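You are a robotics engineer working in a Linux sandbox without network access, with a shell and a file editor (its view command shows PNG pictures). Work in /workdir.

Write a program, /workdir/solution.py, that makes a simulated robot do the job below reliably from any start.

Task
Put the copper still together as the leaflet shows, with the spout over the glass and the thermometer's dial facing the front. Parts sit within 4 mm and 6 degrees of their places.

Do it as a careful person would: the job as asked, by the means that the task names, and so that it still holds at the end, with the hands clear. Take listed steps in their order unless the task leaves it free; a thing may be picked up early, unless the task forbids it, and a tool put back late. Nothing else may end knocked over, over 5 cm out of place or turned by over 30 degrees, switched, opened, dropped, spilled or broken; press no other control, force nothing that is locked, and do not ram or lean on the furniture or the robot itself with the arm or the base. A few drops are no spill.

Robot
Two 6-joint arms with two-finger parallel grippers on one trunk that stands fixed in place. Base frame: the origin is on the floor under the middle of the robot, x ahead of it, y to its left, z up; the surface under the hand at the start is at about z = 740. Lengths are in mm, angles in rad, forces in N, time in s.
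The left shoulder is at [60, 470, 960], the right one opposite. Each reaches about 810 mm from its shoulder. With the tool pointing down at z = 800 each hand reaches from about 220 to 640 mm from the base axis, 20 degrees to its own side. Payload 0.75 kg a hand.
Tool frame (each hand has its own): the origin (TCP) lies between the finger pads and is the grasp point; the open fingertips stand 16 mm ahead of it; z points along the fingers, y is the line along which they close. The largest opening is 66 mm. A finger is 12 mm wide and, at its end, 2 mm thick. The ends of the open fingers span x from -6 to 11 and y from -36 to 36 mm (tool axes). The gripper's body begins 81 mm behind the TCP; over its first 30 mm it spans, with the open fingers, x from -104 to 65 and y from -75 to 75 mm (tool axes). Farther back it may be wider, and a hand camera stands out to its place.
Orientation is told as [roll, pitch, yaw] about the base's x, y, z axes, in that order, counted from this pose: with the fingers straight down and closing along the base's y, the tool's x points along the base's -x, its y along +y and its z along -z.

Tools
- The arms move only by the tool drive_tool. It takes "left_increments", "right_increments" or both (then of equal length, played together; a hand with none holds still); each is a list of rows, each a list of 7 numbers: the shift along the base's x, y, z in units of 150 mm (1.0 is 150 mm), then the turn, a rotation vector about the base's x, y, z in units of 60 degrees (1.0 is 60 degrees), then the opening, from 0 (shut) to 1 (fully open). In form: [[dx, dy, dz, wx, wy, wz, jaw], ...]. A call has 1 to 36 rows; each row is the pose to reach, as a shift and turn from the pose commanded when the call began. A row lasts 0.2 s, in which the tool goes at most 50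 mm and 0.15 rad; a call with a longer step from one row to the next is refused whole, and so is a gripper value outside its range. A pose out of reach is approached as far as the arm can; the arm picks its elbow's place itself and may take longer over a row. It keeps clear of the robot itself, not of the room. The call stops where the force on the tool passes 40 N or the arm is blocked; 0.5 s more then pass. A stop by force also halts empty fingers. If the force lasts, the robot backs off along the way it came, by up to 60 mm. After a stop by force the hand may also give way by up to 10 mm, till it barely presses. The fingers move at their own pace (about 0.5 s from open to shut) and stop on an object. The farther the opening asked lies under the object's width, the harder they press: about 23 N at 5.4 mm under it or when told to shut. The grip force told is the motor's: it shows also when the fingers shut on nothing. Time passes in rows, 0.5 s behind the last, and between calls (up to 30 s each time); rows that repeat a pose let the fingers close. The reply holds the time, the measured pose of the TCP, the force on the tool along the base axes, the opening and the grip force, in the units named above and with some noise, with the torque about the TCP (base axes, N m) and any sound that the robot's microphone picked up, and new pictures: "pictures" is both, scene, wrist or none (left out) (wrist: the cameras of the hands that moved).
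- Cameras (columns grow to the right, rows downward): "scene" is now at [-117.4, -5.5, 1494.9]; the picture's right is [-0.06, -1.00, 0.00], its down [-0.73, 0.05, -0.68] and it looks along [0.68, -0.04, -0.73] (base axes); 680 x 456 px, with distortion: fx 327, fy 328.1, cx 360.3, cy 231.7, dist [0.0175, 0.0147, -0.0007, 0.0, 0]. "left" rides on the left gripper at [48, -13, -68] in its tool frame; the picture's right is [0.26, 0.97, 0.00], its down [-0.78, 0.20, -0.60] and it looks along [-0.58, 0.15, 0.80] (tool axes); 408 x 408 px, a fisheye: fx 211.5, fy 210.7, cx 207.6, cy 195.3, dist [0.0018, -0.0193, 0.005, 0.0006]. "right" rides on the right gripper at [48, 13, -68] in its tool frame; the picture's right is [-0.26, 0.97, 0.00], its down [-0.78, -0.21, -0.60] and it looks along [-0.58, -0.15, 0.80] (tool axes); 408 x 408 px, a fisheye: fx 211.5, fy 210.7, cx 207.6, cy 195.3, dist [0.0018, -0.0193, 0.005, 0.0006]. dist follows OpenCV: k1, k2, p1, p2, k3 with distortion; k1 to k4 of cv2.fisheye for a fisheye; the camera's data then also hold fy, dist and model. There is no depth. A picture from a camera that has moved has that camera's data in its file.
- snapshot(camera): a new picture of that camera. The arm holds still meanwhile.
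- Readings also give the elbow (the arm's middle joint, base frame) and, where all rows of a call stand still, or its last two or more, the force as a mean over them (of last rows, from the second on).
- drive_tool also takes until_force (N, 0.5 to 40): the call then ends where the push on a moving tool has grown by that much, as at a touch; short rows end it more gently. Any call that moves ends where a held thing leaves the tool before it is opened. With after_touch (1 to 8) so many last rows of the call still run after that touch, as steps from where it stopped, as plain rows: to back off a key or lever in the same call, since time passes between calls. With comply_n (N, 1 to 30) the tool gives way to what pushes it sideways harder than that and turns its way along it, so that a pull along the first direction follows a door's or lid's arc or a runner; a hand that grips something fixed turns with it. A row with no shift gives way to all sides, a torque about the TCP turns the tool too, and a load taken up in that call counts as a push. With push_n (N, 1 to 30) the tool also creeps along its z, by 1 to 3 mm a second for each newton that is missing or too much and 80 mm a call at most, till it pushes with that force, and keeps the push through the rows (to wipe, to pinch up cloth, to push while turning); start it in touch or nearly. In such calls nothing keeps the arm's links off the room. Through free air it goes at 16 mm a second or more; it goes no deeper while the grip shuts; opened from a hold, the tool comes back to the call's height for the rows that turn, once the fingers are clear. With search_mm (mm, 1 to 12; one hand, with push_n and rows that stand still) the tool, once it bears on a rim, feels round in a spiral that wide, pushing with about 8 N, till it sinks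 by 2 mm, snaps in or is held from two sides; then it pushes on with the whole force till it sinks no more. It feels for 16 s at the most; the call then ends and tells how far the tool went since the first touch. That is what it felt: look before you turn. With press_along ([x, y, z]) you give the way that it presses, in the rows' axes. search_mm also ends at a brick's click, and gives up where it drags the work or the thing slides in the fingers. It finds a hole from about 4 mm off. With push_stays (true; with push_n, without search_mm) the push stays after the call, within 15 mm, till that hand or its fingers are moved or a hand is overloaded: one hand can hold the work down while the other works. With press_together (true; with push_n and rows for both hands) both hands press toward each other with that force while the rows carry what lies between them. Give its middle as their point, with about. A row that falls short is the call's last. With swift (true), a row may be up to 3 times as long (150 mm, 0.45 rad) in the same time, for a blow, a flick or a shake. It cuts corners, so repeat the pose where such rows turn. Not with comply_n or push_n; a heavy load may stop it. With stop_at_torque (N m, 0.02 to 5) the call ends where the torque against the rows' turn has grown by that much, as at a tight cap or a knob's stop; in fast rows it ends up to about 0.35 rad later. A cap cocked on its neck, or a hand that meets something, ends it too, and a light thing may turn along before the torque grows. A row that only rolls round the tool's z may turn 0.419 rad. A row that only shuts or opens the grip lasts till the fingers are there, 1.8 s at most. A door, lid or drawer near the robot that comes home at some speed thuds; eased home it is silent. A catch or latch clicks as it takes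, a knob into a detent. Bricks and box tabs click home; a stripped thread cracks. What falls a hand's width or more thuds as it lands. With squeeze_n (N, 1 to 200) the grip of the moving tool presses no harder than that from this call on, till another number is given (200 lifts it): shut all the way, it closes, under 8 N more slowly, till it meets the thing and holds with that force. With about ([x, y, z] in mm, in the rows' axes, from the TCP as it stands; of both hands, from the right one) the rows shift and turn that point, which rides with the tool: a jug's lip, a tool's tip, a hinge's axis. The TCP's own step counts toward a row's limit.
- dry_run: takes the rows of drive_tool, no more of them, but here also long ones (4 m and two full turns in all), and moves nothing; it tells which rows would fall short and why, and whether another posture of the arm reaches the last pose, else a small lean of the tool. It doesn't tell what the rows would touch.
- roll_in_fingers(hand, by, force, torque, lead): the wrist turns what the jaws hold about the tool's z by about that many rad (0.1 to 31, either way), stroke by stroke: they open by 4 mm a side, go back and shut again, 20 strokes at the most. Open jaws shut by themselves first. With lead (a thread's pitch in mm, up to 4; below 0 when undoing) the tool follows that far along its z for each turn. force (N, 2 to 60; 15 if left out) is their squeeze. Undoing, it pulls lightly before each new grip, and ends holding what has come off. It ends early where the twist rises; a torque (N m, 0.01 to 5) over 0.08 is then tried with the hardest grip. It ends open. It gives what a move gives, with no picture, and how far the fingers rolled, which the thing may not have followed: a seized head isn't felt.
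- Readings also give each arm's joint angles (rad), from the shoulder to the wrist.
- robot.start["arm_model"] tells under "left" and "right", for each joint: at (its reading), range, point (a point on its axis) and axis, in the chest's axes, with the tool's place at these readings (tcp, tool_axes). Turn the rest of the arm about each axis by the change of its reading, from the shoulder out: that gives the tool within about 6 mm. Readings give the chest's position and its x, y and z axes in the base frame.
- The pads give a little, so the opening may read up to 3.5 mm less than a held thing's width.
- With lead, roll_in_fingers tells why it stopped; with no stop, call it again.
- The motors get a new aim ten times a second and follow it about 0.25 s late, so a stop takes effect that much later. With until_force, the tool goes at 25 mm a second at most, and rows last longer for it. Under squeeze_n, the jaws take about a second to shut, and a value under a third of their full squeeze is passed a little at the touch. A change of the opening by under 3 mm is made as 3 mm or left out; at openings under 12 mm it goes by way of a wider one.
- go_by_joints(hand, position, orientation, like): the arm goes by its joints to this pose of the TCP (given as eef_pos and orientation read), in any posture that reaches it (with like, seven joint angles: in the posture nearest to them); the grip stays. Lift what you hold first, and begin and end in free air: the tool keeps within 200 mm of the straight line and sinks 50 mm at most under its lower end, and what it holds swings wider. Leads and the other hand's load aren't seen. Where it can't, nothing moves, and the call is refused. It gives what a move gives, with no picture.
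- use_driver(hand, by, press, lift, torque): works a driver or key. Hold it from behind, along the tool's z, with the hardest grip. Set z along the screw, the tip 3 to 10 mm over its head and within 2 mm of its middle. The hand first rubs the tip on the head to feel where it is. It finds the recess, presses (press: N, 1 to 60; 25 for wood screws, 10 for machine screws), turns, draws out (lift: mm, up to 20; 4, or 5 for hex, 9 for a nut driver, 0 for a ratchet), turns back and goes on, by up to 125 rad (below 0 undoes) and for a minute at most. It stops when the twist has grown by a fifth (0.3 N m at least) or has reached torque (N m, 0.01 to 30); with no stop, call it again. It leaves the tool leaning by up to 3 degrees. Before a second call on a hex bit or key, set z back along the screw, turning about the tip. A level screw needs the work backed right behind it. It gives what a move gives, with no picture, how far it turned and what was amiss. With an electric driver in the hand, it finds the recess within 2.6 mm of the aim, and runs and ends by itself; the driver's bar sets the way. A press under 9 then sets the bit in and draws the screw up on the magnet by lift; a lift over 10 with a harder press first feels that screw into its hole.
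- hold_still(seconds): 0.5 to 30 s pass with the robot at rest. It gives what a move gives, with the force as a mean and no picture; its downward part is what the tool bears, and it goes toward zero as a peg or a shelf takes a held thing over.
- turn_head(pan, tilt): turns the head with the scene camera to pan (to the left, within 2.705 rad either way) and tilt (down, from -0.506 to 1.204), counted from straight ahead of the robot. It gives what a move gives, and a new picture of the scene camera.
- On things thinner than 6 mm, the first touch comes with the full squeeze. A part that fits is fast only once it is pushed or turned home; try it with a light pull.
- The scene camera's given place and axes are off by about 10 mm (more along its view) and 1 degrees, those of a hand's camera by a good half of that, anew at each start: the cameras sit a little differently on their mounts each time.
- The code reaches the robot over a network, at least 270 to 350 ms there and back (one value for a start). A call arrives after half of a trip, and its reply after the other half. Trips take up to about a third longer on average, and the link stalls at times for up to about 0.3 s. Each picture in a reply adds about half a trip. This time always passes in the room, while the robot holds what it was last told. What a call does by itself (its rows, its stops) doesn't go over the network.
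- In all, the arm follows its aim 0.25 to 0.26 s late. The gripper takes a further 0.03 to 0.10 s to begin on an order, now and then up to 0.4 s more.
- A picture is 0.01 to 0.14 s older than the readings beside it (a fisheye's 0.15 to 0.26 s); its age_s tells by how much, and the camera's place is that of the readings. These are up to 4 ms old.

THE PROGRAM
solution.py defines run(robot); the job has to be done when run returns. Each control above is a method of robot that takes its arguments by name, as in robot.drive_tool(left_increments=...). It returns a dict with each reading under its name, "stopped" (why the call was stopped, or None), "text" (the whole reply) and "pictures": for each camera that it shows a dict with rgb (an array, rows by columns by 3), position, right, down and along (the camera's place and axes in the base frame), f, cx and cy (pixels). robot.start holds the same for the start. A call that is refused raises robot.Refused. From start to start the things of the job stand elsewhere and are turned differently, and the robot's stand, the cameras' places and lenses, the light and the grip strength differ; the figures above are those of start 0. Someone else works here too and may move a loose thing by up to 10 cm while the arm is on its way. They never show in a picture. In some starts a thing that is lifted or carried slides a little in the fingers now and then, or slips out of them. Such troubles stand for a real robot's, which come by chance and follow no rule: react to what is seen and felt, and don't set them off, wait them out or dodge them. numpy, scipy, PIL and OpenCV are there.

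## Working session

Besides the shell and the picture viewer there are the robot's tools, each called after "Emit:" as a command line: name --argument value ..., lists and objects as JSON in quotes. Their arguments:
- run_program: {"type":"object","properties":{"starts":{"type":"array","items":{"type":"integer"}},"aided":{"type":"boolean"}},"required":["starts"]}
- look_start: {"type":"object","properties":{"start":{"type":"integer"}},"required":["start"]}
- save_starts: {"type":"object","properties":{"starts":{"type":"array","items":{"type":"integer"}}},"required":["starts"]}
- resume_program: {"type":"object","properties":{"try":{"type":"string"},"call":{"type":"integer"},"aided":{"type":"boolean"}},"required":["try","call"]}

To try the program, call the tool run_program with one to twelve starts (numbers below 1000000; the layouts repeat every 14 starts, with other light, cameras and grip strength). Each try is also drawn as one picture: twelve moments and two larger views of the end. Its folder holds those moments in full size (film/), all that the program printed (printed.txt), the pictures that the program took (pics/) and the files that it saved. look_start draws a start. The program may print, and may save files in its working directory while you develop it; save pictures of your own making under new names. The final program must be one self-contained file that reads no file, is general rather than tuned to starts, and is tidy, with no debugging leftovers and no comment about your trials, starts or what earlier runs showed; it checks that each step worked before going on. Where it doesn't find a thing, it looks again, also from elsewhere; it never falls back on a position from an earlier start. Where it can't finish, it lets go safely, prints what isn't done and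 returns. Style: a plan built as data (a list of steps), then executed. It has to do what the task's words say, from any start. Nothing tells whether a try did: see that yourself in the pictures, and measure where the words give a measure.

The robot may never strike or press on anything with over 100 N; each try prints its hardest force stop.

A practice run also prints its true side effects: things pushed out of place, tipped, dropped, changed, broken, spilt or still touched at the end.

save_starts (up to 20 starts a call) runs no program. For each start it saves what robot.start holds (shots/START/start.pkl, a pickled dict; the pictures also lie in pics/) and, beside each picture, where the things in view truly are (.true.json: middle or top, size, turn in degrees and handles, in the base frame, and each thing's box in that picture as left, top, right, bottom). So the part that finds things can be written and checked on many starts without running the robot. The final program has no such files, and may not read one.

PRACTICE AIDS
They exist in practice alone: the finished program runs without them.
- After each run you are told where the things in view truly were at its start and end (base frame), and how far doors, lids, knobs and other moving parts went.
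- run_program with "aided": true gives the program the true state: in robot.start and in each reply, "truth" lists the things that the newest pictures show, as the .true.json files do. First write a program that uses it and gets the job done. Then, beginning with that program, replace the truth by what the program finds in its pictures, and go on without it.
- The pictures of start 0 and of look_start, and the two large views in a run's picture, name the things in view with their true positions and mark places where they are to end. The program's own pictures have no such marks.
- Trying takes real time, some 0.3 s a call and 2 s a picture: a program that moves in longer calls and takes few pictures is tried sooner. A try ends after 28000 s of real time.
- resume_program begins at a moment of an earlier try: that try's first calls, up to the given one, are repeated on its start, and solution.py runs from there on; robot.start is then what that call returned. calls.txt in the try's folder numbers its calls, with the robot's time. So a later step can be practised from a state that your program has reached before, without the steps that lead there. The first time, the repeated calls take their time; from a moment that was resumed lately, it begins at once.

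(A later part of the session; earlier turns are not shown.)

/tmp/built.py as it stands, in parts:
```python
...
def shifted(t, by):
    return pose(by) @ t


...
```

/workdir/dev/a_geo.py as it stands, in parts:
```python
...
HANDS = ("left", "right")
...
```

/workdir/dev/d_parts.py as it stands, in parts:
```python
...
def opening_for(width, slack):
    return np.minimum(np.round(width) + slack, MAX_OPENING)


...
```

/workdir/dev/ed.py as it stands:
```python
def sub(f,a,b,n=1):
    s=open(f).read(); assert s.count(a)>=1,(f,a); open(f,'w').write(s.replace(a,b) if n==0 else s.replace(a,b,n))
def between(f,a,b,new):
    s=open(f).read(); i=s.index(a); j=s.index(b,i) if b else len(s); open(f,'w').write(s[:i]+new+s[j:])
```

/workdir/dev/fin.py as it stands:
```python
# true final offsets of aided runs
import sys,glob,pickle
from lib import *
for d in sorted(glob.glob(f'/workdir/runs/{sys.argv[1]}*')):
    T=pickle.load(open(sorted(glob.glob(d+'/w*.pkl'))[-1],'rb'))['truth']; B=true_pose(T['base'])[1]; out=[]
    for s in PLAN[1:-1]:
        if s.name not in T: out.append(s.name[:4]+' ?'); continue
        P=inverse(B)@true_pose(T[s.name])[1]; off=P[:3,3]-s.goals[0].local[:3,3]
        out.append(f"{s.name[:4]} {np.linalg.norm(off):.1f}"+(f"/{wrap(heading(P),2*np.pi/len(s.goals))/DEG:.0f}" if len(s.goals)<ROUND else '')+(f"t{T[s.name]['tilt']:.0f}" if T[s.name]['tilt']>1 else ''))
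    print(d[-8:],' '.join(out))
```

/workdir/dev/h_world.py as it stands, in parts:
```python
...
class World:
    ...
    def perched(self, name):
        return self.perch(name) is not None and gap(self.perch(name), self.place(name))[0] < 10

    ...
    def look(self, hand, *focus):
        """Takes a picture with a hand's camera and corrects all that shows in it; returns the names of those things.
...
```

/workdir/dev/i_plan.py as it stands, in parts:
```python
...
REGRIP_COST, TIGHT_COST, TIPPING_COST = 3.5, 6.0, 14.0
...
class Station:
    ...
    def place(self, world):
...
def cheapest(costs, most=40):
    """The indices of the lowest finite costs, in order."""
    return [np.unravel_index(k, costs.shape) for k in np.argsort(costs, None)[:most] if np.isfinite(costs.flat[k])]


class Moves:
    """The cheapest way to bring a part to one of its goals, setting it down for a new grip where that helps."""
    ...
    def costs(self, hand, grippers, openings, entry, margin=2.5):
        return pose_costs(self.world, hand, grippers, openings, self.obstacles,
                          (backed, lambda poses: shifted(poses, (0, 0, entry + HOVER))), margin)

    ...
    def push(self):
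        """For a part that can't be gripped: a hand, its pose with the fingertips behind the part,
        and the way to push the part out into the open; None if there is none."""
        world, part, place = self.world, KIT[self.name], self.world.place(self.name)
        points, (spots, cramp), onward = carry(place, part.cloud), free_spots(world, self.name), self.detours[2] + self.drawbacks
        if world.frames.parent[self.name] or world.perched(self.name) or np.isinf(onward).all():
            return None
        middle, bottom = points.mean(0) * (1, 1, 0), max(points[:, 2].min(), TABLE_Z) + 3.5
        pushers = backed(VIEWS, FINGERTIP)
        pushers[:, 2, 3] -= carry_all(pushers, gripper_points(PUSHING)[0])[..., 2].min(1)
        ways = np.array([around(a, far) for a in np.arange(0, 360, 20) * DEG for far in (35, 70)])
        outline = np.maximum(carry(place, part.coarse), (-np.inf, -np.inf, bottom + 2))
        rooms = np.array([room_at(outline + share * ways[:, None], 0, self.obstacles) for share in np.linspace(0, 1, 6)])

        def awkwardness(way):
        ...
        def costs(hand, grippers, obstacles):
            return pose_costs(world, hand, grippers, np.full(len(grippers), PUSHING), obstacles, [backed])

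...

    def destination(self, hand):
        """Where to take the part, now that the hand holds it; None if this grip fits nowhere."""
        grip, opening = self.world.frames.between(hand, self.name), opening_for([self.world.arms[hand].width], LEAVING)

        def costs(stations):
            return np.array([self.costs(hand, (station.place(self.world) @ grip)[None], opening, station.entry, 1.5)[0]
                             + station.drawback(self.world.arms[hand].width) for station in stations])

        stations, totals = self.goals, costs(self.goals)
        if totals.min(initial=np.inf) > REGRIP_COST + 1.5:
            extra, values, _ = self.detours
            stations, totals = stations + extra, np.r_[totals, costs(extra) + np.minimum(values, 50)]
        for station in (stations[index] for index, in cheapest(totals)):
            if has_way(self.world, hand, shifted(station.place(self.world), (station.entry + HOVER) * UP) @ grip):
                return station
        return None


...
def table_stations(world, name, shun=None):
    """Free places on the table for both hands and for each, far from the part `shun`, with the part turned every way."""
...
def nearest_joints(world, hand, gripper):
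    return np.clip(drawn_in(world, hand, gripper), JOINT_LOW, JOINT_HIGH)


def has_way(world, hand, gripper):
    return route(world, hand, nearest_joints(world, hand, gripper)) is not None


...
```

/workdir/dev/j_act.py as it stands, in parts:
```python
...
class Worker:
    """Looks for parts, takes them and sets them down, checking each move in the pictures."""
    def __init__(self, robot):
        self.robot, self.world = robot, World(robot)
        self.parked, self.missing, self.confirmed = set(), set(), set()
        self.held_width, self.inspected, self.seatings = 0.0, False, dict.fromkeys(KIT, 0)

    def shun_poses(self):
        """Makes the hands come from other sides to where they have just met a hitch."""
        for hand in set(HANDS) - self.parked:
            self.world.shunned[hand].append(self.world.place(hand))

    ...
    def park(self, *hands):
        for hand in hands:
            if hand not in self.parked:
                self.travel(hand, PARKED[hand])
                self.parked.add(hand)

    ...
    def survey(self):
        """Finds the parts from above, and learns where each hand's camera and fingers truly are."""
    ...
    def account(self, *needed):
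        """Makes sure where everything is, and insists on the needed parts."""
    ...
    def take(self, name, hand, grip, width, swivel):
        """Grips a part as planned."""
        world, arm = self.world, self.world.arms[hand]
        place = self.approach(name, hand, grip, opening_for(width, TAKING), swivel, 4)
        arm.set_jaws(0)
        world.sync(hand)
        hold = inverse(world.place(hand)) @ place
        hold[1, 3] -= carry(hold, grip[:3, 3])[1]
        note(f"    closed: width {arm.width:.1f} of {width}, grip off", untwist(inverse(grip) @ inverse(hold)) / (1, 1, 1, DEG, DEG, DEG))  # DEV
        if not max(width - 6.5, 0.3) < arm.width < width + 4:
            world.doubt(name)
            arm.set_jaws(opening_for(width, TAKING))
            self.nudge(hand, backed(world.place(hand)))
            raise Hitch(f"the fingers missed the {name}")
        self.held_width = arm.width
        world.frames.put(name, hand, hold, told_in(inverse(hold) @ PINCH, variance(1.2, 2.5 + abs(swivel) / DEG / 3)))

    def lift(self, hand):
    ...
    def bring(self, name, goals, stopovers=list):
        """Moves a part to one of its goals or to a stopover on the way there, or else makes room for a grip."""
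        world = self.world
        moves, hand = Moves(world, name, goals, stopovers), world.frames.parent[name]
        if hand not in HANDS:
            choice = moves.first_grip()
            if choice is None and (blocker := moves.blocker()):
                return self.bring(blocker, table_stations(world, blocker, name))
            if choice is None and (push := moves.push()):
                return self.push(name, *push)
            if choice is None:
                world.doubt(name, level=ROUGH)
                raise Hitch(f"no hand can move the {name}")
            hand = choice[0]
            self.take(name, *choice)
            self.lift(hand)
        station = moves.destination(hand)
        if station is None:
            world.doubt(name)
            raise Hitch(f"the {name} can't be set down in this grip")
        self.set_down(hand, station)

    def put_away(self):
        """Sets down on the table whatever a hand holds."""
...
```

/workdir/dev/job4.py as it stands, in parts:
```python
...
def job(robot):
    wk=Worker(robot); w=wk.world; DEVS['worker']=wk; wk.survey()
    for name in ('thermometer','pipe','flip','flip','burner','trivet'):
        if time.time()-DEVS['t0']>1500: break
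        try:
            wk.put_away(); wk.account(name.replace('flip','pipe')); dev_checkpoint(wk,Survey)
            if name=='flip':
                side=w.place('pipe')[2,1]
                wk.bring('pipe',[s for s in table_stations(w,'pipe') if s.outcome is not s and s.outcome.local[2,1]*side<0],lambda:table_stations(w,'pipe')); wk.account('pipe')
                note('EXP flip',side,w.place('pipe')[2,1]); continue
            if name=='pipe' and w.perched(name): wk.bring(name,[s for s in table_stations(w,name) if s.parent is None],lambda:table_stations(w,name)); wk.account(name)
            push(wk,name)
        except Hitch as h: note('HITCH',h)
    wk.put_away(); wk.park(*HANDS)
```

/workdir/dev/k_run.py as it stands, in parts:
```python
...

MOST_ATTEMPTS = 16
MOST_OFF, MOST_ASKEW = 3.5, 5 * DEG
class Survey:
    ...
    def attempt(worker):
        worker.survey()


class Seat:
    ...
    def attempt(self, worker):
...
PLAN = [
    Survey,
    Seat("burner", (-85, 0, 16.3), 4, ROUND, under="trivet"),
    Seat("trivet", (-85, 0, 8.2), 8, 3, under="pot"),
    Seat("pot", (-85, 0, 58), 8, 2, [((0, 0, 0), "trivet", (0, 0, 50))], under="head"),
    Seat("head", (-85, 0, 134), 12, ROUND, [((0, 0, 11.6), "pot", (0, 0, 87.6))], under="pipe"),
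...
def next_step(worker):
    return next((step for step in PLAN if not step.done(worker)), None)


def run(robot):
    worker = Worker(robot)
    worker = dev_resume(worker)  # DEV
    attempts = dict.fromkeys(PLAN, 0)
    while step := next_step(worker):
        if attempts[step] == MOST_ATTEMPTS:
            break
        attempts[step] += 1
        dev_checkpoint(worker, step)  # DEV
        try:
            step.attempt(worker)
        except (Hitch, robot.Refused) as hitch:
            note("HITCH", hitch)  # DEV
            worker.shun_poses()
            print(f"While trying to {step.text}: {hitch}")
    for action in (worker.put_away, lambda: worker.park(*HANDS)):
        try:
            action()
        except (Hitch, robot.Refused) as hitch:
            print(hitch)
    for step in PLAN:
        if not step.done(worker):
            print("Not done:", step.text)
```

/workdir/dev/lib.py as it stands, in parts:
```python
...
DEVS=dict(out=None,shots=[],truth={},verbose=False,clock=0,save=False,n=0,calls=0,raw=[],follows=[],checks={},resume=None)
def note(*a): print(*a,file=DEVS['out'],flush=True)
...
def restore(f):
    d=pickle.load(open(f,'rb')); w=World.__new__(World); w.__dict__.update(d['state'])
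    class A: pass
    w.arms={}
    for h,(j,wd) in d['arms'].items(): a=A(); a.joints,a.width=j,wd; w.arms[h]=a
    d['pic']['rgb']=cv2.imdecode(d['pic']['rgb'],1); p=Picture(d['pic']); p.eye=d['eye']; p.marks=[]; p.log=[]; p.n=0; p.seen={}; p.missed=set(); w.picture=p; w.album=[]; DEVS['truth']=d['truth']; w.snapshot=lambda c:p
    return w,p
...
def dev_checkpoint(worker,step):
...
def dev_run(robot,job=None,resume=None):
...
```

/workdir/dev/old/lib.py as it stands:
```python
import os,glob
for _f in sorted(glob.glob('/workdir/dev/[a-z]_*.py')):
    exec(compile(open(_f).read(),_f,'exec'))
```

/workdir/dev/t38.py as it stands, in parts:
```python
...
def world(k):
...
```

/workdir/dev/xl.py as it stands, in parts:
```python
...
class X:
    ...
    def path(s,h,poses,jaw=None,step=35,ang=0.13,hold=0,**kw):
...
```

```bash
cd /workdir/runs; awk '/plan push thermometer/{f=1} f{print; n++} n>16{exit}' 029_start129/out.txt | cut -c1-220; grep -n "glass" 029_start129/out.txt | head -8 | cut -c1-200; ls 029_start129/film | head -20
```

```text
  plan push thermometer: right way [ 6.1 34.5  0. ] awkward 129 cost 0.6 tilt 0 height 4 behind 15
   #36 c91 r righ 0.93/1.2 ther 0.69/1.8v1 thermometer [-2.4 -3.2 -2.2] yaw -2.9 tilt 63.1/62
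    approach 28: off 50.7 mm 2.1 deg [  0.6  -6.5 -50.3]
   #37 c93 r righ 0.93/1.1 ther 0.69/1.1v4 thermometer [-2.4 -3.1 -2.5] yaw -4.3 tilt 62.5/62
    approach 0: off 30.7 mm 1.2 deg [  1.5   0.5 -30.6]
    behind [-0.  -0.8 -0.4] [1.9, 0.3, 2.4]
    pushed [1.4 0.9 0.7] [-8.9, -0.6, 2.2]
SOUND 98 ['heard: thud']
   #38 c99 r righ 0.92/0.6 hold 0.88/0.6 thermometer [123.8 212.6 554.5] yaw -64.3 tilt 62.5/130
      poll 1 views 10/9 [112.3 153.2 569.5] yaw -59.0 tilt 0.0/130
    confirm thermometer: seen True moved 70.7 62.6 settled False [112.  153.3 569.6] yaw -57.7 tilt 0.6/130
SOUND 100 ['heard: thud, thud, thud, thud']
   #39 c101 r righ 0.87/0.3 THER! 0.19/1.5 hold 0.89/0.3 thermometer [1131.  -205.7  759.6] yaw 57.3 tilt 0.6/90
      poll 2 views 1/0 [1139.2  -32.8  772.3] yaw 19.3 tilt 0.0/90
    confirm thermometer: seen False moved 0.0 0.0 settled False [1131.  -205.7  759.6] yaw 57.3 tilt 0.6/90
   #40 c103 r righ 0.93/0.3 hold 0.82/0.3 THER! 0.10/1.3 base 0.45/0.4 thermometer [1131.  -205.7  759.6] yaw 57.3 tilt 0.6/90
      poll 3 views 1/0 [1139.2  -32.8  772.3] yaw 19.3 tilt 0.0/90
28:   #23 c62 r righ 0.89/0.5 hold 0.84/0.4 base 0.53/0.3 pipe 0.76/0.3v24 buck 0.77/0.4~v0 glas 0.88/0.5 glass [-4.8 -4.8 -0. ] yaw -0.0 tilt 0.1/0
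29:    confirm glass: seen True moved 0.1 0.0 settled True [-4.8 -4.8 -0. ] yaw -0.0 tilt 0.1/0
84:   #44 c111 r righ 0.88/0.3 hold 0.98/0.4 buck 0.82/0.4~v0 base 0.65/0.3 GLAS! 0.06/0.9 ther 0.39/0.7v-4 glass [-13.8 -52.6   0.2] yaw -0.0 tilt 0.1/0
85:    confirm glass: seen True moved 50.9 0.1 settled True [-3.2 -2.8  0.1] yaw 0.0 tilt 0.0/0
87:   #45 c114 r righ 0.93/0.2 hold 0.90/0.7 pipe 0.95/0.6v8 buck 0.68/0.8~v0 glas 0.84/0.4 ther 0.44/1.3~v-1 glass [-2.6 -2.8  0.1] yaw 0.0 tilt 0.0/0
88:    confirm glass: seen True moved 0.6 0.0 settled True [-2.6 -2.8  0.1] yaw 0.0 tilt 0.0/0
00_0s.png
01_21s.png
02_59s.png
03_81s.png
04_108s.png
05_138s.png
06_208s.png
07_227s.png
08_322s.png
09_428s.png
10_630s.png
11_749s.png
```

```bash
cd /workdir/dev; for r in ../runs/02[2356]_*; do grep -h HITCH $r/out.txt 2>/dev/null | sort | uniq -c | sort -rn | head -1 | sed "s|^|$(basename $r)|"; done | awk '$2>1'; cat > e1.py <<'E'
from ed import *
sub('i_plan.py','''        if world.frames.parent[self.name] or world.perched(self.name) or np.isinf(onward).all():
''','''        rolls = self.name not in ("pipe", "trivet") and abs(place[2, 1 if self.name == "thermometer" else 2]) < 0.95
        if rolls or world.frames.parent[self.name] or world.perched(self.name) or np.isinf(onward).all():
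''')
sub('i_plan.py',"For a part that can't be gripped: a hand","For a part that can't be gripped and won't roll away: a hand")
sub('k_run.py','MOST_ATTEMPTS = 16','MOST_ATTEMPTS, MOST_REPEATS = 20, 6  # of one step, and of one hitch in it')
between('k_run.py','    attempts = dict.fromkeys(PLAN, 0)','    for action in (worker','''    attempts, hitches = collections.Counter(), collections.Counter()
    while (step := next_step(worker)) and attempts[step] < MOST_ATTEMPTS and MOST_REPEATS not in hitches.values():
        attempts[step] += 1
        dev_checkpoint(worker, step)  # DEV
        try:
            step.attempt(worker)
        except (Hitch, robot.Refused) as hitch:
            note("HITCH", hitch)  # DEV
            worker.shun_poses()
            hitches[step, str(hitch)] += 1
            print(f"While trying to {step.text}: {hitch}")
''')
E
PYTHONPATH=. python e1.py; head -12 a_geo.py; cat head.txt
```

```text
022_start84     16 HITCH the left arm has no free way
022_start85     14 HITCH no hand can move the head
022_start86     16 HITCH the right arm has no free way
import functools
import itertools

import cv2
import numpy as np
from scipy.interpolate import CubicSpline
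from scipy.ndimage import distance_transform_edt
from scipy.spatial import ConvexHull
from scipy.spatial.transform import Rotation

DEG = np.pi / 180
UP = np.array([0.0, 0.0, 1.0])
"""Puts the copper still together as its leaflet shows.

The parts are found by fitting models of their shapes to the edges in the pictures. One Kalman filter keeps the poses
of the parts, the cameras and the arms' errors. PLAN, at the end of the file, lists the steps; each is tried until the
pictures show that it is done.
"""
```

```bash
cd /workdir/dev; sed -i '1i import collections' a_geo.py; cat > job5.py <<'E'
import lib
from lib import *
def job(robot):
    wk=Worker(robot); w=wk.world; DEVS['worker']=wk; wk.survey(); wk.account('pipe'); flips=0
    flat=lambda:[s for s in table_stations(w,'pipe') if s.parent is None and s.outcome is s]
    wk.bring('pipe',flat(),lambda:table_stations(w,'pipe')); wk.account('pipe'); side=w.place('pipe')[2,1]
    for _ in range(7):
        if time.time()-DEVS['t0']>2200 or flips==2: break
        try:
            wk.put_away(); wk.account('pipe'); dev_checkpoint(wk,Survey)
            wk.bring('pipe',[s for s in table_stations(w,'pipe') if s.outcome is not s and s.outcome.local[2,1]*side<0],flat); wk.account('pipe')
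            note('EXP flip',side,w.place('pipe')[2,1],DEVS['truth']['pipe']['centre'])
            if side*w.place('pipe')[2,1]<-.8: side=-side; flips+=1
        except Hitch as h: note('HITCH',h)
    wk.put_away(); wk.park(*HANDS)
E
cat > ../solution.py <<'E'
import sys,os
sys.path.insert(0,'/workdir/dev')
import lib, job5
def run(robot):
    lib.dev_run(robot,job=job5.job if os.getcwd()[-3:] in ('140','141') else None)
E
python -c "import job5"
```

```text
(no output)
```

Emit:
run_program --starts '[140,141,142,143,144,145,146,147,148,149]' --aided true

```text
start 140: the program ran to its end; ended at 554 s after 233 calls; force stops 0; side effects: none; picture: runs/030_start140/film.png
truly, at the start (base frame, mm): still base middle [359.0, -82.0, 779.0], turned 87.0 degrees; spirit burner middle [326.0, 295.0, 758.0], turned 93.0 degrees; iron trivet middle [711.0, 192.0, 769.0], turned -51.0 degrees; copper pot middle [454.0, 178.0, 784.0], turned 4.0 degrees; onion head middle [617.0, 353.0, 779.0], turned -132.0 degrees; tasting glass middle [383.0, -504.0, 764.0], turned 141.0 degrees; cooling bucket middle [442.0, -356.0, 792.0], turned -63.0 degrees; swan neck pipe middle [643.0, -277.0, 799.0], turned -85.0 degrees; dial thermometer middle [799.0, -394.0, 753.0], turned 160.0 degrees
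truly, at the end (base frame, mm): still base middle [359.0, -82.0, 779.0], turned 87.0 degrees; spirit burner middle [326.0, 295.0, 758.0], turned 93.0 degrees; iron trivet middle [711.0, 192.0, 769.0], turned -51.0 degrees; copper pot middle [454.0, 178.0, 784.0], turned 4.0 degrees; onion head middle [617.0, 353.0, 779.0], turned -132.0 degrees; tasting glass middle [383.0, -504.0, 764.0], turned 141.0 degrees; cooling bucket middle [442.0, -356.0, 792.0], turned -63.0 degrees; swan neck pipe middle [564.0, 1.0, 748.0], turned 150.0 degrees; dial thermometer middle [799.0, -394.0, 753.0], turned 160.0 degrees

start 141: the program ran to its end; ended at 525 s after 174 calls; force stops 0; side effects: none; picture: runs/030_start141/film.png
truly, at the start (base frame, mm): still base middle [458.0, 39.0, 779.0], turned -27.0 degrees; spirit burner middle [593.0, 364.0, 758.0], turned 80.0 degrees; iron trivet middle [751.0, 336.0, 769.0], turned -134.0 degrees; copper pot middle [462.0, 324.0, 784.0], turned -177.0 degrees; onion head middle [564.0, 474.0, 779.0], turned -2.0 degrees; tasting glass middle [419.0, -256.0, 764.0], turned -95.0 degrees; cooling bucket middle [747.0, -346.0, 792.0], turned -67.0 degrees; swan neck pipe middle [614.0, -245.0, 799.0], turned -92.0 degrees; dial thermometer middle [609.0, -367.0, 778.0], turned -92.0 degrees; pipe holder middle [613.0, -273.0, 770.0], turned -92.0 degrees
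truly, at the end (base frame, mm): still base middle [458.0, 39.0, 779.0], turned -27.0 degrees; spirit burner middle [593.0, 364.0, 758.0], turned 80.0 degrees; iron trivet middle [751.0, 336.0, 769.0], turned -134.0 degrees; copper pot middle [462.0, 324.0, 784.0], turned -177.0 degrees; onion head middle [564.0, 474.0, 779.0], turned -2.0 degrees; tasting glass middle [419.0, -256.0, 764.0], turned -95.0 degrees; cooling bucket middle [747.0, -346.0, 792.0], turned -67.0 degrees; swan neck pipe middle [338.0, -382.0, 748.0], turned -167.0 degrees; dial thermometer middle [609.0, -368.0, 778.0], turned -92.0 degrees

start 142: the program ran to its end; ended at 747 s after 316 calls; force stops 0; side effects: none; picture: runs/030_start142/film.png
truly, at the start (base frame, mm): still base middle [452.0, -56.0, 779.0], turned 0.0 degrees; spirit burner middle [623.0, 147.0, 758.0], turned 140.0 degrees; iron trivet middle [526.0, 309.0, 769.0], turned 143.0 degrees; copper pot middle [322.0, 326.0, 784.0], turned -116.0 degrees; onion head middle [725.0, 322.0, 779.0], turned -59.0 degrees; tasting glass middle [404.0, -383.0, 764.0], turned -124.0 degrees; cooling bucket middle [445.0, -262.0, 792.0], turned 70.0 degrees; swan neck pipe middle [635.0, -257.0, 799.0], turned -80.0 degrees; dial thermometer middle [706.0, -367.0, 766.0], turned -138.0 degrees; pipe holder middle [640.0, -284.0, 770.0], turned -80.0 degrees
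truly, at the end (base frame, mm): still base middle [452.0, -56.0, 779.0], turned 0.0 degrees; iron trivet middle [366.0, -60.0, 777.0], turned 120.0 degrees; copper pot middle [370.0, -58.0, 842.0], turned 0.0 degrees; onion head middle [369.0, -58.0, 913.0], turned -78.0 degrees; tasting glass middle [585.0, -55.0, 780.0], turned 147.0 degrees; cooling bucket middle [528.0, -55.0, 864.0], turned 0.0 degrees; swan neck pipe middle [438.0, -57.0, 951.0], turned 1.0 degrees; dial thermometer middle [398.0, -58.0, 1011.0], turned 2.0 degrees

start 143: the program ran to its end; ended at 957 s after 374 calls; force stops 0; side effects: none; picture: runs/030_start143/film.png
truly, at the start (base frame, mm): still base middle [481.0, 88.0, 779.0], turned 161.0 degrees; spirit burner middle [552.0, 271.0, 758.0], turned -162.0 degrees; iron trivet middle [581.0, 391.0, 769.0], turned 95.0 degrees; copper pot middle [316.0, 359.0, 784.0], turned -61.0 degrees; onion head middle [757.0, 501.0, 779.0], turned 84.0 degrees; tasting glass middle [500.0, -302.0, 764.0], turned -58.0 degrees; cooling bucket middle [457.0, -133.0, 792.0], turned 96.0 degrees; swan neck pipe middle [613.0, -203.0, 799.0], turned -93.0 degrees; dial thermometer middle [597.0, -479.0, 753.0], turned 87.0 degrees; pipe holder middle [612.0, -230.0, 770.0], turned -93.0 degrees
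truly, at the end (base frame, mm): still base middle [481.0, 88.0, 779.0], turned 161.0 degrees; iron trivet middle [561.0, 58.0, 777.0], turned 161.0 degrees; copper pot middle [561.0, 61.0, 842.0], turned 161.0 degrees; onion head middle [561.0, 62.0, 913.0], turned 48.0 degrees; tasting glass middle [357.0, 132.0, 780.0], turned -180.0 degrees; cooling bucket middle [409.0, 113.0, 864.0], turned 162.0 degrees; swan neck pipe middle [494.0, 84.0, 951.0], turned 161.0 degrees; dial thermometer middle [531.0, 72.0, 1011.0], turned 161.0 degrees

start 144: the program ran to its end; ended at 837 s after 318 calls; force stops 0; side effects: none; picture: runs/030_start144/film.png
truly, at the start (base frame, mm): still base middle [446.0, -23.0, 779.0], turned 174.0 degrees; spirit burner middle [780.0, 299.0, 758.0], turned -91.0 degrees; iron trivet middle [656.0, 232.0, 769.0], turned -97.0 degrees; copper pot middle [482.0, 225.0, 784.0], turned -13.0 degrees; onion head middle [517.0, 395.0, 779.0], turned -128.0 degrees; tasting glass middle [539.0, -379.0, 764.0], turned -66.0 degrees; cooling bucket middle [516.0, -263.0, 792.0], turned 109.0 degrees; swan neck pipe middle [657.0, -292.0, 799.0], turned -92.0 degrees; dial thermometer middle [610.0, -480.0, 746.0], turned -95.0 degrees; pipe holder middle [656.0, -320.0, 770.0], turned -92.0 degrees
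truly, at the end (base frame, mm): still base middle [446.0, -23.0, 779.0], turned 174.0 degrees; spirit burner middle [531.0, -31.0, 774.0], turned -167.0 degrees; iron trivet middle [534.0, -30.0, 777.0], turned -66.0 degrees; copper pot middle [532.0, -32.0, 842.0], turned -5.0 degrees; onion head middle [531.0, -33.0, 913.0], turned -35.0 degrees; tasting glass middle [315.0, -10.0, 780.0], turned 49.0 degrees; cooling bucket middle [372.0, -16.0, 864.0], turned 175.0 degrees; swan neck pipe middle [461.0, -25.0, 951.0], turned 174.0 degrees; dial thermometer middle [500.0, -29.0, 1011.0], turned 175.0 degrees

start 145: the program ran to its end; ended at 963 s after 373 calls; force stops 0; side effects: none; picture: runs/030_start145/film.png
truly, at the start (base frame, mm): still base middle [338.0, 20.0, 779.0], turned 90.0 degrees; spirit burner middle [432.0, 481.0, 758.0], turned -16.0 degrees; iron trivet middle [646.0, 229.0, 769.0], turned -7.0 degrees; copper pot middle [457.0, 272.0, 784.0], turned -2.0 degrees; onion head middle [630.0, 454.0, 779.0], turned 133.0 degrees; tasting glass middle [457.0, -381.0, 764.0], turned 151.0 degrees; cooling bucket middle [348.0, -241.0, 792.0], turned 67.0 degrees; swan neck pipe middle [629.0, -219.0, 799.0], turned -72.0 degrees; dial thermometer middle [667.0, -335.0, 778.0], turned -72.0 degrees; pipe holder middle [638.0, -245.0, 770.0], turned -72.0 degrees
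truly, at the end (base frame, mm): still base middle [338.0, 20.0, 779.0], turned 89.0 degrees; spirit burner middle [338.0, -66.0, 774.0], turned 156.0 degrees; iron trivet middle [339.0, -62.0, 777.0], turned -31.0 degrees; copper pot middle [338.0, -67.0, 842.0], turned -91.0 degrees; onion head middle [338.0, -66.0, 913.0], turned 132.0 degrees; tasting glass middle [340.0, 151.0, 780.0], turned 112.0 degrees; cooling bucket middle [340.0, 96.0, 864.0], turned 92.0 degrees; swan neck pipe middle [339.0, 5.0, 951.0], turned 89.0 degrees; dial thermometer middle [339.0, -35.0, 1011.0], turned 91.0 degrees
While trying to put the burner in its place: the burner isn't where it was
While trying to put the glass in its place: the glass has slid in the fingers
While trying to put the glass in its place: the glass can't be set down in this grip
While trying to put the bucket in its place: the bucket has slipped out of the fingers

start 146: the program ran to its end; ended at 1306 s after 418 calls; force stops 0; side effects: none; picture: runs/030_start146/film.png
truly, at the start (base frame, mm): still base middle [436.0, 13.0, 779.0], turned 10.0 degrees; spirit burner middle [558.0, 316.0, 758.0], turned 149.0 degrees; iron trivet middle [679.0, 274.0, 769.0], turned 157.0 degrees; copper pot middle [414.0, 221.0, 784.0], turned 88.0 degrees; onion head middle [626.0, 455.0, 779.0], turned 145.0 degrees; tasting glass middle [416.0, -419.0, 764.0], turned -170.0 degrees; cooling bucket middle [408.0, -232.0, 792.0], turned 101.0 degrees; swan neck pipe middle [622.0, -256.0, 799.0], turned -86.0 degrees; dial thermometer middle [792.0, -389.0, 753.0], turned 178.0 degrees
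truly, at the end (base frame, mm): still base middle [436.0, 13.0, 779.0], turned 10.0 degrees; iron trivet middle [352.0, -3.0, 777.0], turned 129.0 degrees; copper pot middle [354.0, -1.0, 842.0], turned 9.0 degrees; onion head middle [353.0, -1.0, 913.0], turned 165.0 degrees; tasting glass middle [567.0, 35.0, 780.0], turned 153.0 degrees; cooling bucket middle [511.0, 27.0, 864.0], turned 10.0 degrees; swan neck pipe middle [421.0, 11.0, 951.0], turned 10.0 degrees; dial thermometer middle [382.0, 5.0, 1011.0], turned 10.0 degrees
While trying to put the glass in its place: the glass has slipped out of the fingers

start 147: the program ran to its end; ended at 742 s after 318 calls; force stops 0; side effects: none; picture: runs/030_start147/film.png
truly, at the start (base frame, mm): still base middle [423.0, -60.0, 779.0], turned -160.0 degrees; spirit burner middle [532.0, 132.0, 758.0], turned 132.0 degrees; iron trivet middle [651.0, 236.0, 769.0], turned -66.0 degrees; copper pot middle [407.0, 306.0, 784.0], turned 17.0 degrees; onion head middle [737.0, 382.0, 779.0], turned -173.0 degrees; tasting glass middle [471.0, -509.0, 764.0], turned -43.0 degrees; cooling bucket middle [493.0, -321.0, 792.0], turned 8.0 degrees; swan neck pipe middle [670.0, -310.0, 799.0], turned -108.0 degrees; dial thermometer middle [633.0, -477.0, 746.0], turned -32.0 degrees; pipe holder middle [662.0, -336.0, 770.0], turned -108.0 degrees
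truly, at the end (base frame, mm): still base middle [423.0, -60.0, 779.0], turned -160.0 degrees; spirit burner middle [502.0, -31.0, 774.0], turned 60.0 degrees; iron trivet middle [503.0, -28.0, 777.0], turned -40.0 degrees; copper pot middle [500.0, -31.0, 842.0], turned -160.0 degrees; onion head middle [501.0, -31.0, 913.0], turned 165.0 degrees; tasting glass middle [300.0, -105.0, 780.0], turned 128.0 degrees; cooling bucket middle [352.0, -87.0, 864.0], turned -160.0 degrees; swan neck pipe middle [436.0, -56.0, 951.0], turned -159.0 degrees; dial thermometer middle [473.0, -42.0, 1011.0], turned -160.0 degrees
While trying to put the trivet in its place: the trivet has slipped out of the fingers

start 148: the program ran to its end; ended at 668 s after 281 calls; force stops 0; side effects: none; picture: runs/030_start148/film.png
truly, at the start (base frame, mm): still base middle [377.0, 28.0, 779.0], turned -2.0 degrees; spirit burner middle [432.0, 461.0, 758.0], turned -178.0 degrees; iron trivet middle [679.0, 289.0, 769.0], turned 89.0 degrees; copper pot middle [440.0, 310.0, 784.0], turned -10.0 degrees; onion head middle [649.0, 513.0, 779.0], turned -146.0 degrees; tasting glass middle [544.0, -252.0, 764.0], turned -9.0 degrees; cooling bucket middle [484.0, -151.0, 792.0], turned -5.0 degrees; swan neck pipe middle [650.0, -186.0, 799.0], turned -91.0 degrees; dial thermometer middle [642.0, -344.0, 766.0], turned -40.0 degrees
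truly, at the end (base frame, mm): still base middle [377.0, 28.0, 779.0], turned -2.0 degrees; iron trivet middle [291.0, 34.0, 777.0], turned -2.0 degrees; copper pot middle [291.0, 32.0, 842.0], turned 179.0 degrees; onion head middle [291.0, 31.0, 913.0], turned 113.0 degrees; tasting glass middle [509.0, 25.0, 780.0], turned -81.0 degrees; cooling bucket middle [452.0, 27.0, 864.0], turned -2.0 degrees; swan neck pipe middle [361.0, 30.0, 951.0], turned -2.0 degrees; dial thermometer middle [320.0, 32.0, 1011.0], turned -1.0 degrees

start 149: the program ran to its end; ended at 937 s after 376 calls; force stops 0; side effects: none; picture: runs/030_start149/film.png
truly, at the start (base frame, mm): still base middle [451.0, -3.0, 779.0], turned -151.0 degrees; spirit burner middle [714.0, 337.0, 758.0], turned -85.0 degrees; iron trivet middle [607.0, 231.0, 769.0], turned 2.0 degrees; copper pot middle [388.0, 275.0, 784.0], turned 6.0 degrees; onion head middle [404.0, 523.0, 779.0], turned -28.0 degrees; tasting glass middle [517.0, -371.0, 764.0], turned -89.0 degrees; cooling bucket middle [323.0, -254.0, 792.0], turned 135.0 degrees; swan neck pipe middle [626.0, -294.0, 799.0], turned -107.0 degrees; dial thermometer middle [642.0, -468.0, 746.0], turned -52.0 degrees; pipe holder middle [618.0, -321.0, 770.0], turned -107.0 degrees
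truly, at the end (base frame, mm): still base middle [451.0, -3.0, 779.0], turned -152.0 degrees; iron trivet middle [526.0, 41.0, 777.0], turned -32.0 degrees; copper pot middle [524.0, 38.0, 842.0], turned -152.0 degrees; onion head middle [524.0, 37.0, 913.0], turned 3.0 degrees; tasting glass middle [336.0, -65.0, 780.0], turned -61.0 degrees; cooling bucket middle [385.0, -41.0, 864.0], turned -152.0 degrees; swan neck pipe middle [464.0, 3.0, 951.0], turned -150.0 degrees; dial thermometer middle [498.0, 23.0, 1011.0], turned -151.0 degrees
While trying to put the trivet in its place: the trivet isn't where it was
```

```bash
cd /workdir/runs; for s in 140 141; do echo == $s; grep -E "EXP|HITCH|plan p|Error|SOUND|END" 030_start$s/out.txt | cut -c1-170; done; cd ../dev; python fin.py 030 2>&1 | tail -12; for s in 142 143 144 145 146 147 148 149; do echo $s $(grep -E "HITCH|Error|STOP|SOUND|END" ../runs/030_start$s/out.txt | cut -c1-80 | tr '\n' '|'); done
```

```text
== 140
  plan pipe: right cost 6.2 of 6.2 (direct 6.2) width 13.3 swivel 0 tilt 40
  plan pipe: right cost 23.4 of 23.4 (direct 23.4) width 13.3 swivel 0 tilt 43
EXP flip -0.9999559755585637 -0.9999628810057284 [565.0, 1.0, 748.0]
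  plan pipe: right cost 23.2 of 23.2 (direct 23.2) width 13.3 swivel 0 tilt 42
EXP flip -0.9999559755585637 -0.9999443514791904 [565.0, 0.0, 748.0]
  plan pipe: right cost 23.2 of 23.2 (direct 23.2) width 13.3 swivel 0 tilt 43
EXP flip -0.9999559755585637 -0.9999529748862647 [565.0, 1.0, 748.0]
  plan pipe: right cost 23.2 of 23.2 (direct 23.2) width 13.3 swivel 0 tilt 43
EXP flip -0.9999559755585637 -0.9999451997894423 [565.0, 1.0, 748.0]
  plan pipe: right cost 23.3 of 23.3 (direct 23.3) width 13.3 swivel 0 tilt 43
EXP flip -0.9999559755585637 -0.9999284821258008 [564.0, 1.0, 748.0]
  plan pipe: right cost 23.5 of 23.5 (direct 23.5) width 13.3 swivel 0 tilt 43
EXP flip -0.9999559755585637 -0.999929781804067 [565.0, 1.0, 748.0]
  plan pipe: right cost 23.5 of 23.5 (direct 23.5) width 13.3 swivel 0 tilt 43
EXP flip -0.9999559755585637 -0.9999418964511799 [564.0, 1.0, 748.0]
END clock 553.5 real 812 cpu 140
== 141
  plan pipe: right cost 5.5 of 5.5 (direct 5.5) width 13.3 swivel 0 tilt 48
  plan pipe: right cost 21.9 of 21.9 (direct 21.9) width 13.3 swivel 0 tilt 43
EXP flip -0.9998974956502893 0.9999994076553721 [330.0, -350.0, 748.0]
  plan pipe: right cost 21.6 of 21.6 (direct 21.6) width 13.3 swivel 0 tilt 42
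EXP flip 0.9998974956502893 0.9999573289825515 [339.0, -365.0, 748.0]
  plan pipe: right cost 21.8 of 21.8 (direct 21.8) width 13.3 swivel 0 tilt 43
EXP flip 0.9998974956502893 -0.9999991941811669 [338.0, -382.0, 748.0]
END clock 524.7 real 737 cpu 145
start140 burn 463.0 triv 502.4/-18 pot 363.5/-83 head 597.5 glas 553.6 buck 326.8/-150 pipe 305.2/63t93 ther 568.9/73t62
start141 burn 355.9 triv 449.7/13 pot 265.3/30 head 456.1 glas 282.8 buck 418.7/-40 pipe 485.4/-140t93 ther 530.0/-65t3
start142 burn 2.2 triv 3.0/0 pot 3.6/0 head 2.9 glas 2.0 buck 1.1/0 pipe 1.4/1 ther 2.2/2
start143 burn 0.8 triv 1.3/0 pot 0.9/0 head 1.8 glas 1.3 buck 0.8/1 pipe 1.5/0 ther 2.8/0
start144 burn 1.0 triv 0.6/0 pot 1.6/1 head 1.3 glas 0.9 buck 1.3/1 pipe 0.4/0 ther 0.7/1
start145 burn 1.8 triv 0.7/0 pot 2.6/0 head 1.9 glas 0.5 buck 1.8/3 pipe 1.3/0 ther 2.0/2
start146 burn 1.1 triv 2.6/-1 pot 1.9/-1 head 1.2 glas 1.9 buck 1.0/0 pipe 0.6/0 ther 1.6/0
start147 burn 0.9 triv 2.2/0 pot 2.9/0 head 1.9 glas 0.4 buck 1.1/0 pipe 1.6/1 ther 1.9/0
start148 burn 1.0 triv 1.3/0 pot 1.6/1 head 1.2 glas 1.8 buck 1.7/0 pipe 1.8/0 ther 2.9/1
start149 burn 1.1 triv 2.2/0 pot 2.4/0 head 2.1 glas 1.0 buck 2.6/0 pipe 1.1/2 ther 1.6/1
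142 END clock 746.8 real 1107 cpu 102|
143 END clock 957.0 real 1360 cpu 172|
144 END clock 836.4 real 1179 cpu 130|
145 HITCH the burner isn't where it was|HITCH the glass has slid in the fingers|HITCH the glass can't be set down in this grip|STOP right stopped in row 4 (right hand): the held thing left the tool; the comm|HITCH the bucket has slipped out of the fingers|END clock 962.5 real 1283 cpu 148|
146 STOP right stopped in row 8 (right hand): the held thing left the tool; the comm|HITCH the glass has slipped out of the fingers|END clock 1305.5 real 1786 cpu 391|
147 STOP left stopped in row 7 (left hand): the held thing left the tool; the comman|HITCH the trivet has slipped out of the fingers|END clock 742.1 real 1042 cpu 97|
148 END clock 667.6 real 942 cpu 88|
149 HITCH the trivet isn't where it was|END clock 936.5 real 1232 cpu 123|
```

```bash
cd /workdir/runs; awk '/^STEP/{n++} n==2' 030_start140/out.txt | cut -c1-200 | head -40
```

```text
STEP c116 t323 find the base and the parts unsure: []
  plan pipe: right cost 23.2 of 23.2 (direct 23.2) width 13.3 swivel 0 tilt 42
   #45 c119 r righ 0.91/0.7 base 0.58/0.3 pipe 0.86/0.6v24 hold 0.77/0.5 pot 0.95/0.4~v0 pipe [-3.5  0.5  0.3] yaw 0.4 tilt 90.8/93
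    approach 28: off 51.2 mm 0.2 deg [ -0.3   0.5 -51.2]
   #46 c121 r righ 0.90/0.6 pipe 0.83/0.8v29 base 0.63/0.3 pipe [-3.5  0.5  0.2] yaw 0.4 tilt 91.0/93
    approach 0: off 29.0 mm 0.4 deg [  2.1   0.9 -28.9]
   #47 c123 r righ 0.66/0.6 pipe 0.81/0.9v33 base 0.85/0.1 pipe [-3.5  0.6  0. ] yaw 0.5 tilt 91.4/93
    approach 0: off 2.1 mm 0.2 deg [ 1.8 -0.8 -0.7]
    closed: width 13.0 of 13.3, grip off [ 1.4 -0.  -1.  -0.  -0.2 -0.3]
   #48 c126 r pipe 0.82/0.8v31 base 0.68/0.3 pot 0.85/0.2~v0 pipe [-2.8  0.4 -0.3] yaw 0.5 tilt 92.0/92
  to None [583.6  41.  748.9] 150
   #49 c128 r pipe 0.84/0.3v32 base 0.69/0.8 pot 0.81/0.3~v0 pipe [-3.8  0.6 -0.5] yaw 0.2 tilt 90.5/91
   #50 c130 r pipe 0.86/0.3v40 base 0.87/0.2 pipe [-3.9  0.7 -0.3] yaw -0.0 tilt 90.3/90
    to 6.0 [0. 0. 0.] off [1.3 0.8 6. ] [-6.4, -3.6, 2.4] true [  92.7 -201.4  -32. ] yaw 63 tilt 90
   #51 c132 r pipe 0.85/0.4v37 base 0.76/0.2 pipe [-4.   0.7 -0.2] yaw 0.1 tilt 90.1/90
    to -3.0 [0. 0. 0.] off [ 1.   0.9 -0. ] [-6.0, -3.2, 4.4] true [  92.7 -201.4  -38. ] yaw 63 tilt 90
    opened true [  92.7 -201.4  -39. ] yaw 63 tilt 93
   #52 c135 r righ 0.87/0.7 pipe 0.85/1.0v30 base 0.68/0.6 pot 0.95/0.4~v0 pipe [-3.5  0.7  0.5] yaw 0.5 tilt 90.6/93
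    released true [  92.7 -201.4  -39. ] yaw 63 tilt 93
EXP flip -0.9999559755585637 -0.9999443514791904 [565.0, 0.0, 748.0]
```

```bash
cd /workdir/dev; cat > t74.py <<'E'
from lib import *
import sys
DEVS['out']=sys.stdout
w,p=restore('../runs/030_start140/w048.pkl'); w.look('right','pipe') if 0 else None
goals=[s for s in table_stations(w,'pipe') if s.outcome is not s and s.outcome.local[2,1]>0]; m=Moves(w,'pipe',goals); hand='right'
grip=w.frames.between(hand,'pipe'); op=opening_for([w.arms[hand].width],LEAVING); print(len(goals),grip[:3].round(2), w.frames.parent['pipe'])
c=np.array([m.costs(hand,(s.place(w)@grip)[None],op,0,1.5)[0] for s in goals]); print(np.isfinite(c).sum())
for k, in cheapest(c,8):
    g=shifted(goals[k].place(w),HOVER*UP)@grip; print(k,c[k].round(1),g[:3,3],has_way(w,hand,g),nearest_joints(w,hand,g),w.arms[hand].joints)
E
timeout 300 python t74.py
```

```text
60 [[  0.   -1.   -0.  -40. ]
 [ -0.7  -0.    0.8 -13.1]
 [ -0.8  -0.   -0.7  99. ]] right
1
24 10.9 [509.9 -31.5 822.7] True [ 0.5  0.9  1.4  1.8  0.9 -2.6] [0.6 0.9 1.3 0.9 0.4 1.9]
```

```bash
cd /workdir/dev; grep -E "^  to|opened|released|EXP" ../runs/030_start141/out.txt | cut -c1-120 | tail -12; cat > e1.py <<'E'
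from ed import *
sub('i_plan.py','''    def destination(self, hand):
        """Where to take the part, now that the hand holds it; None if this grip fits nowhere."""''','''    def destination(self, hand, takings=0):
        """Where to take the part, now that the hand holds it; None if this grip fits nowhere.
        The more often the part has been taken, the less is hoped of yet another grip."""''')
sub('i_plan.py','costs(extra) + np.minimum(values, 50)]','costs(extra) + np.minimum(values, 50) + REGRIP_COST * max(takings - 2, 0)]')
sub('j_act.py','station = moves.destination(hand)','station = moves.destination(hand, self.takings[name])')
sub('j_act.py','''        self.held_width, self.inspected, self.seatings = 0.0, False, dict.fromkeys(KIT, 0)
''','''        self.takings, self.seatings = collections.Counter(), collections.Counter()
        self.held_width, self.inspected = 0.0, False
''')
sub('j_act.py','''        self.held_width = arm.width
''','''        self.held_width = arm.width
        self.takings[name] += 1
''')
E
PYTHONPATH=. python e1.py; cd ../runs; grep -E "STEP|HITCH|confirm glass|STOP|plan" 030_start146/out.txt | sed -n 8,45p | cut -c1-150
```

```text
  to None [ 340.5 -382.6  725.4] -153
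    opened true [  62.6 -404.7  -39. ] yaw -139 tilt 93
    released true [  62.6 -404.7  -39. ] yaw -139 tilt 93
EXP flip -0.9998974956502893 0.9999994076553721 [330.0, -350.0, 748.0]
  to None [ 292.7 -360.   748.9] 90
    opened true [  77.4 -414.   -39. ] yaw 116 tilt 93
    released true [  77.4 -414.   -39. ] yaw 116 tilt 93
EXP flip 0.9998974956502893 0.9999573289825515 [339.0, -365.0, 748.0]
  to None [ 329.1 -340.2  725.4] -177
    opened true [  84.2 -429.6  -39. ] yaw -140 tilt 93
    released true [  84.2 -429.6  -39. ] yaw -140 tilt 93
EXP flip 0.9998974956502893 -0.9999991941811669 [338.0, -382.0, 748.0]
STEP c124 t344 put the pot in its place unsure: []
  plan pot: left cost 0.0 of 0.0 (direct 0.0) width 52.6 swivel 0 tilt 0
STEP c143 t377 put the head in its place unsure: []
  plan head: left cost 1.3 of 1.3 (direct 1.3) width 21 swivel 0 tilt 8
STEP c164 t418 put the glass in its place unsure: []
  plan glass: right cost 4.4 of 4.4 (direct 4.4) width 7.0 swivel 0 tilt 40
STOP right stopped in row 8 (right hand): the held thing left the tool; the commanded pose is now the measured one []
HITCH the glass has slipped out of the fingers
STEP c176 t451 put the glass in its place unsure: ['bucket', 'holder', 'glass', 'pipe']
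    confirm glass: seen True moved 22.4 2.2 settled True [ 8.6 -5.9  0.2] yaw 0.0 tilt 0.6/0
    confirm glass: seen True moved 0.2 0.3 settled True [ 8.7 -5.8  0.4] yaw 0.0 tilt 0.4/0
  plan glass: right cost 4.5 of 4.5 (direct 4.5) width 7.0 swivel 0 tilt 40
STEP c206 t539 put the bucket in its place unsure: []
  plan bucket: right cost 1.3 of 1.3 (direct 1.3) width 21.2 swivel 0 tilt 32
STEP c227 t578 put the pipe in its place unsure: []
  plan pipe: right cost 1.5 of 1.5 (direct 1.5) width 13.3 swivel 0 tilt 24
STEP c249 t615 put the thermometer in its place unsure: []
  plan thermometer: right cost 11.7 of 11.7 (direct 11.7) width 11.4 swivel 14 tilt 43
STEP c310 t730 put the thermometer in its place unsure: ['thermometer']
  plan thermometer: left cost 7.5 of 7.5 (direct 7.5) width 33.4 swivel 0 tilt 32
STEP c403 t1252 put the thermometer in its place unsure: ['thermometer']
STEP c410 t1279 check the whole still unsure: []
```

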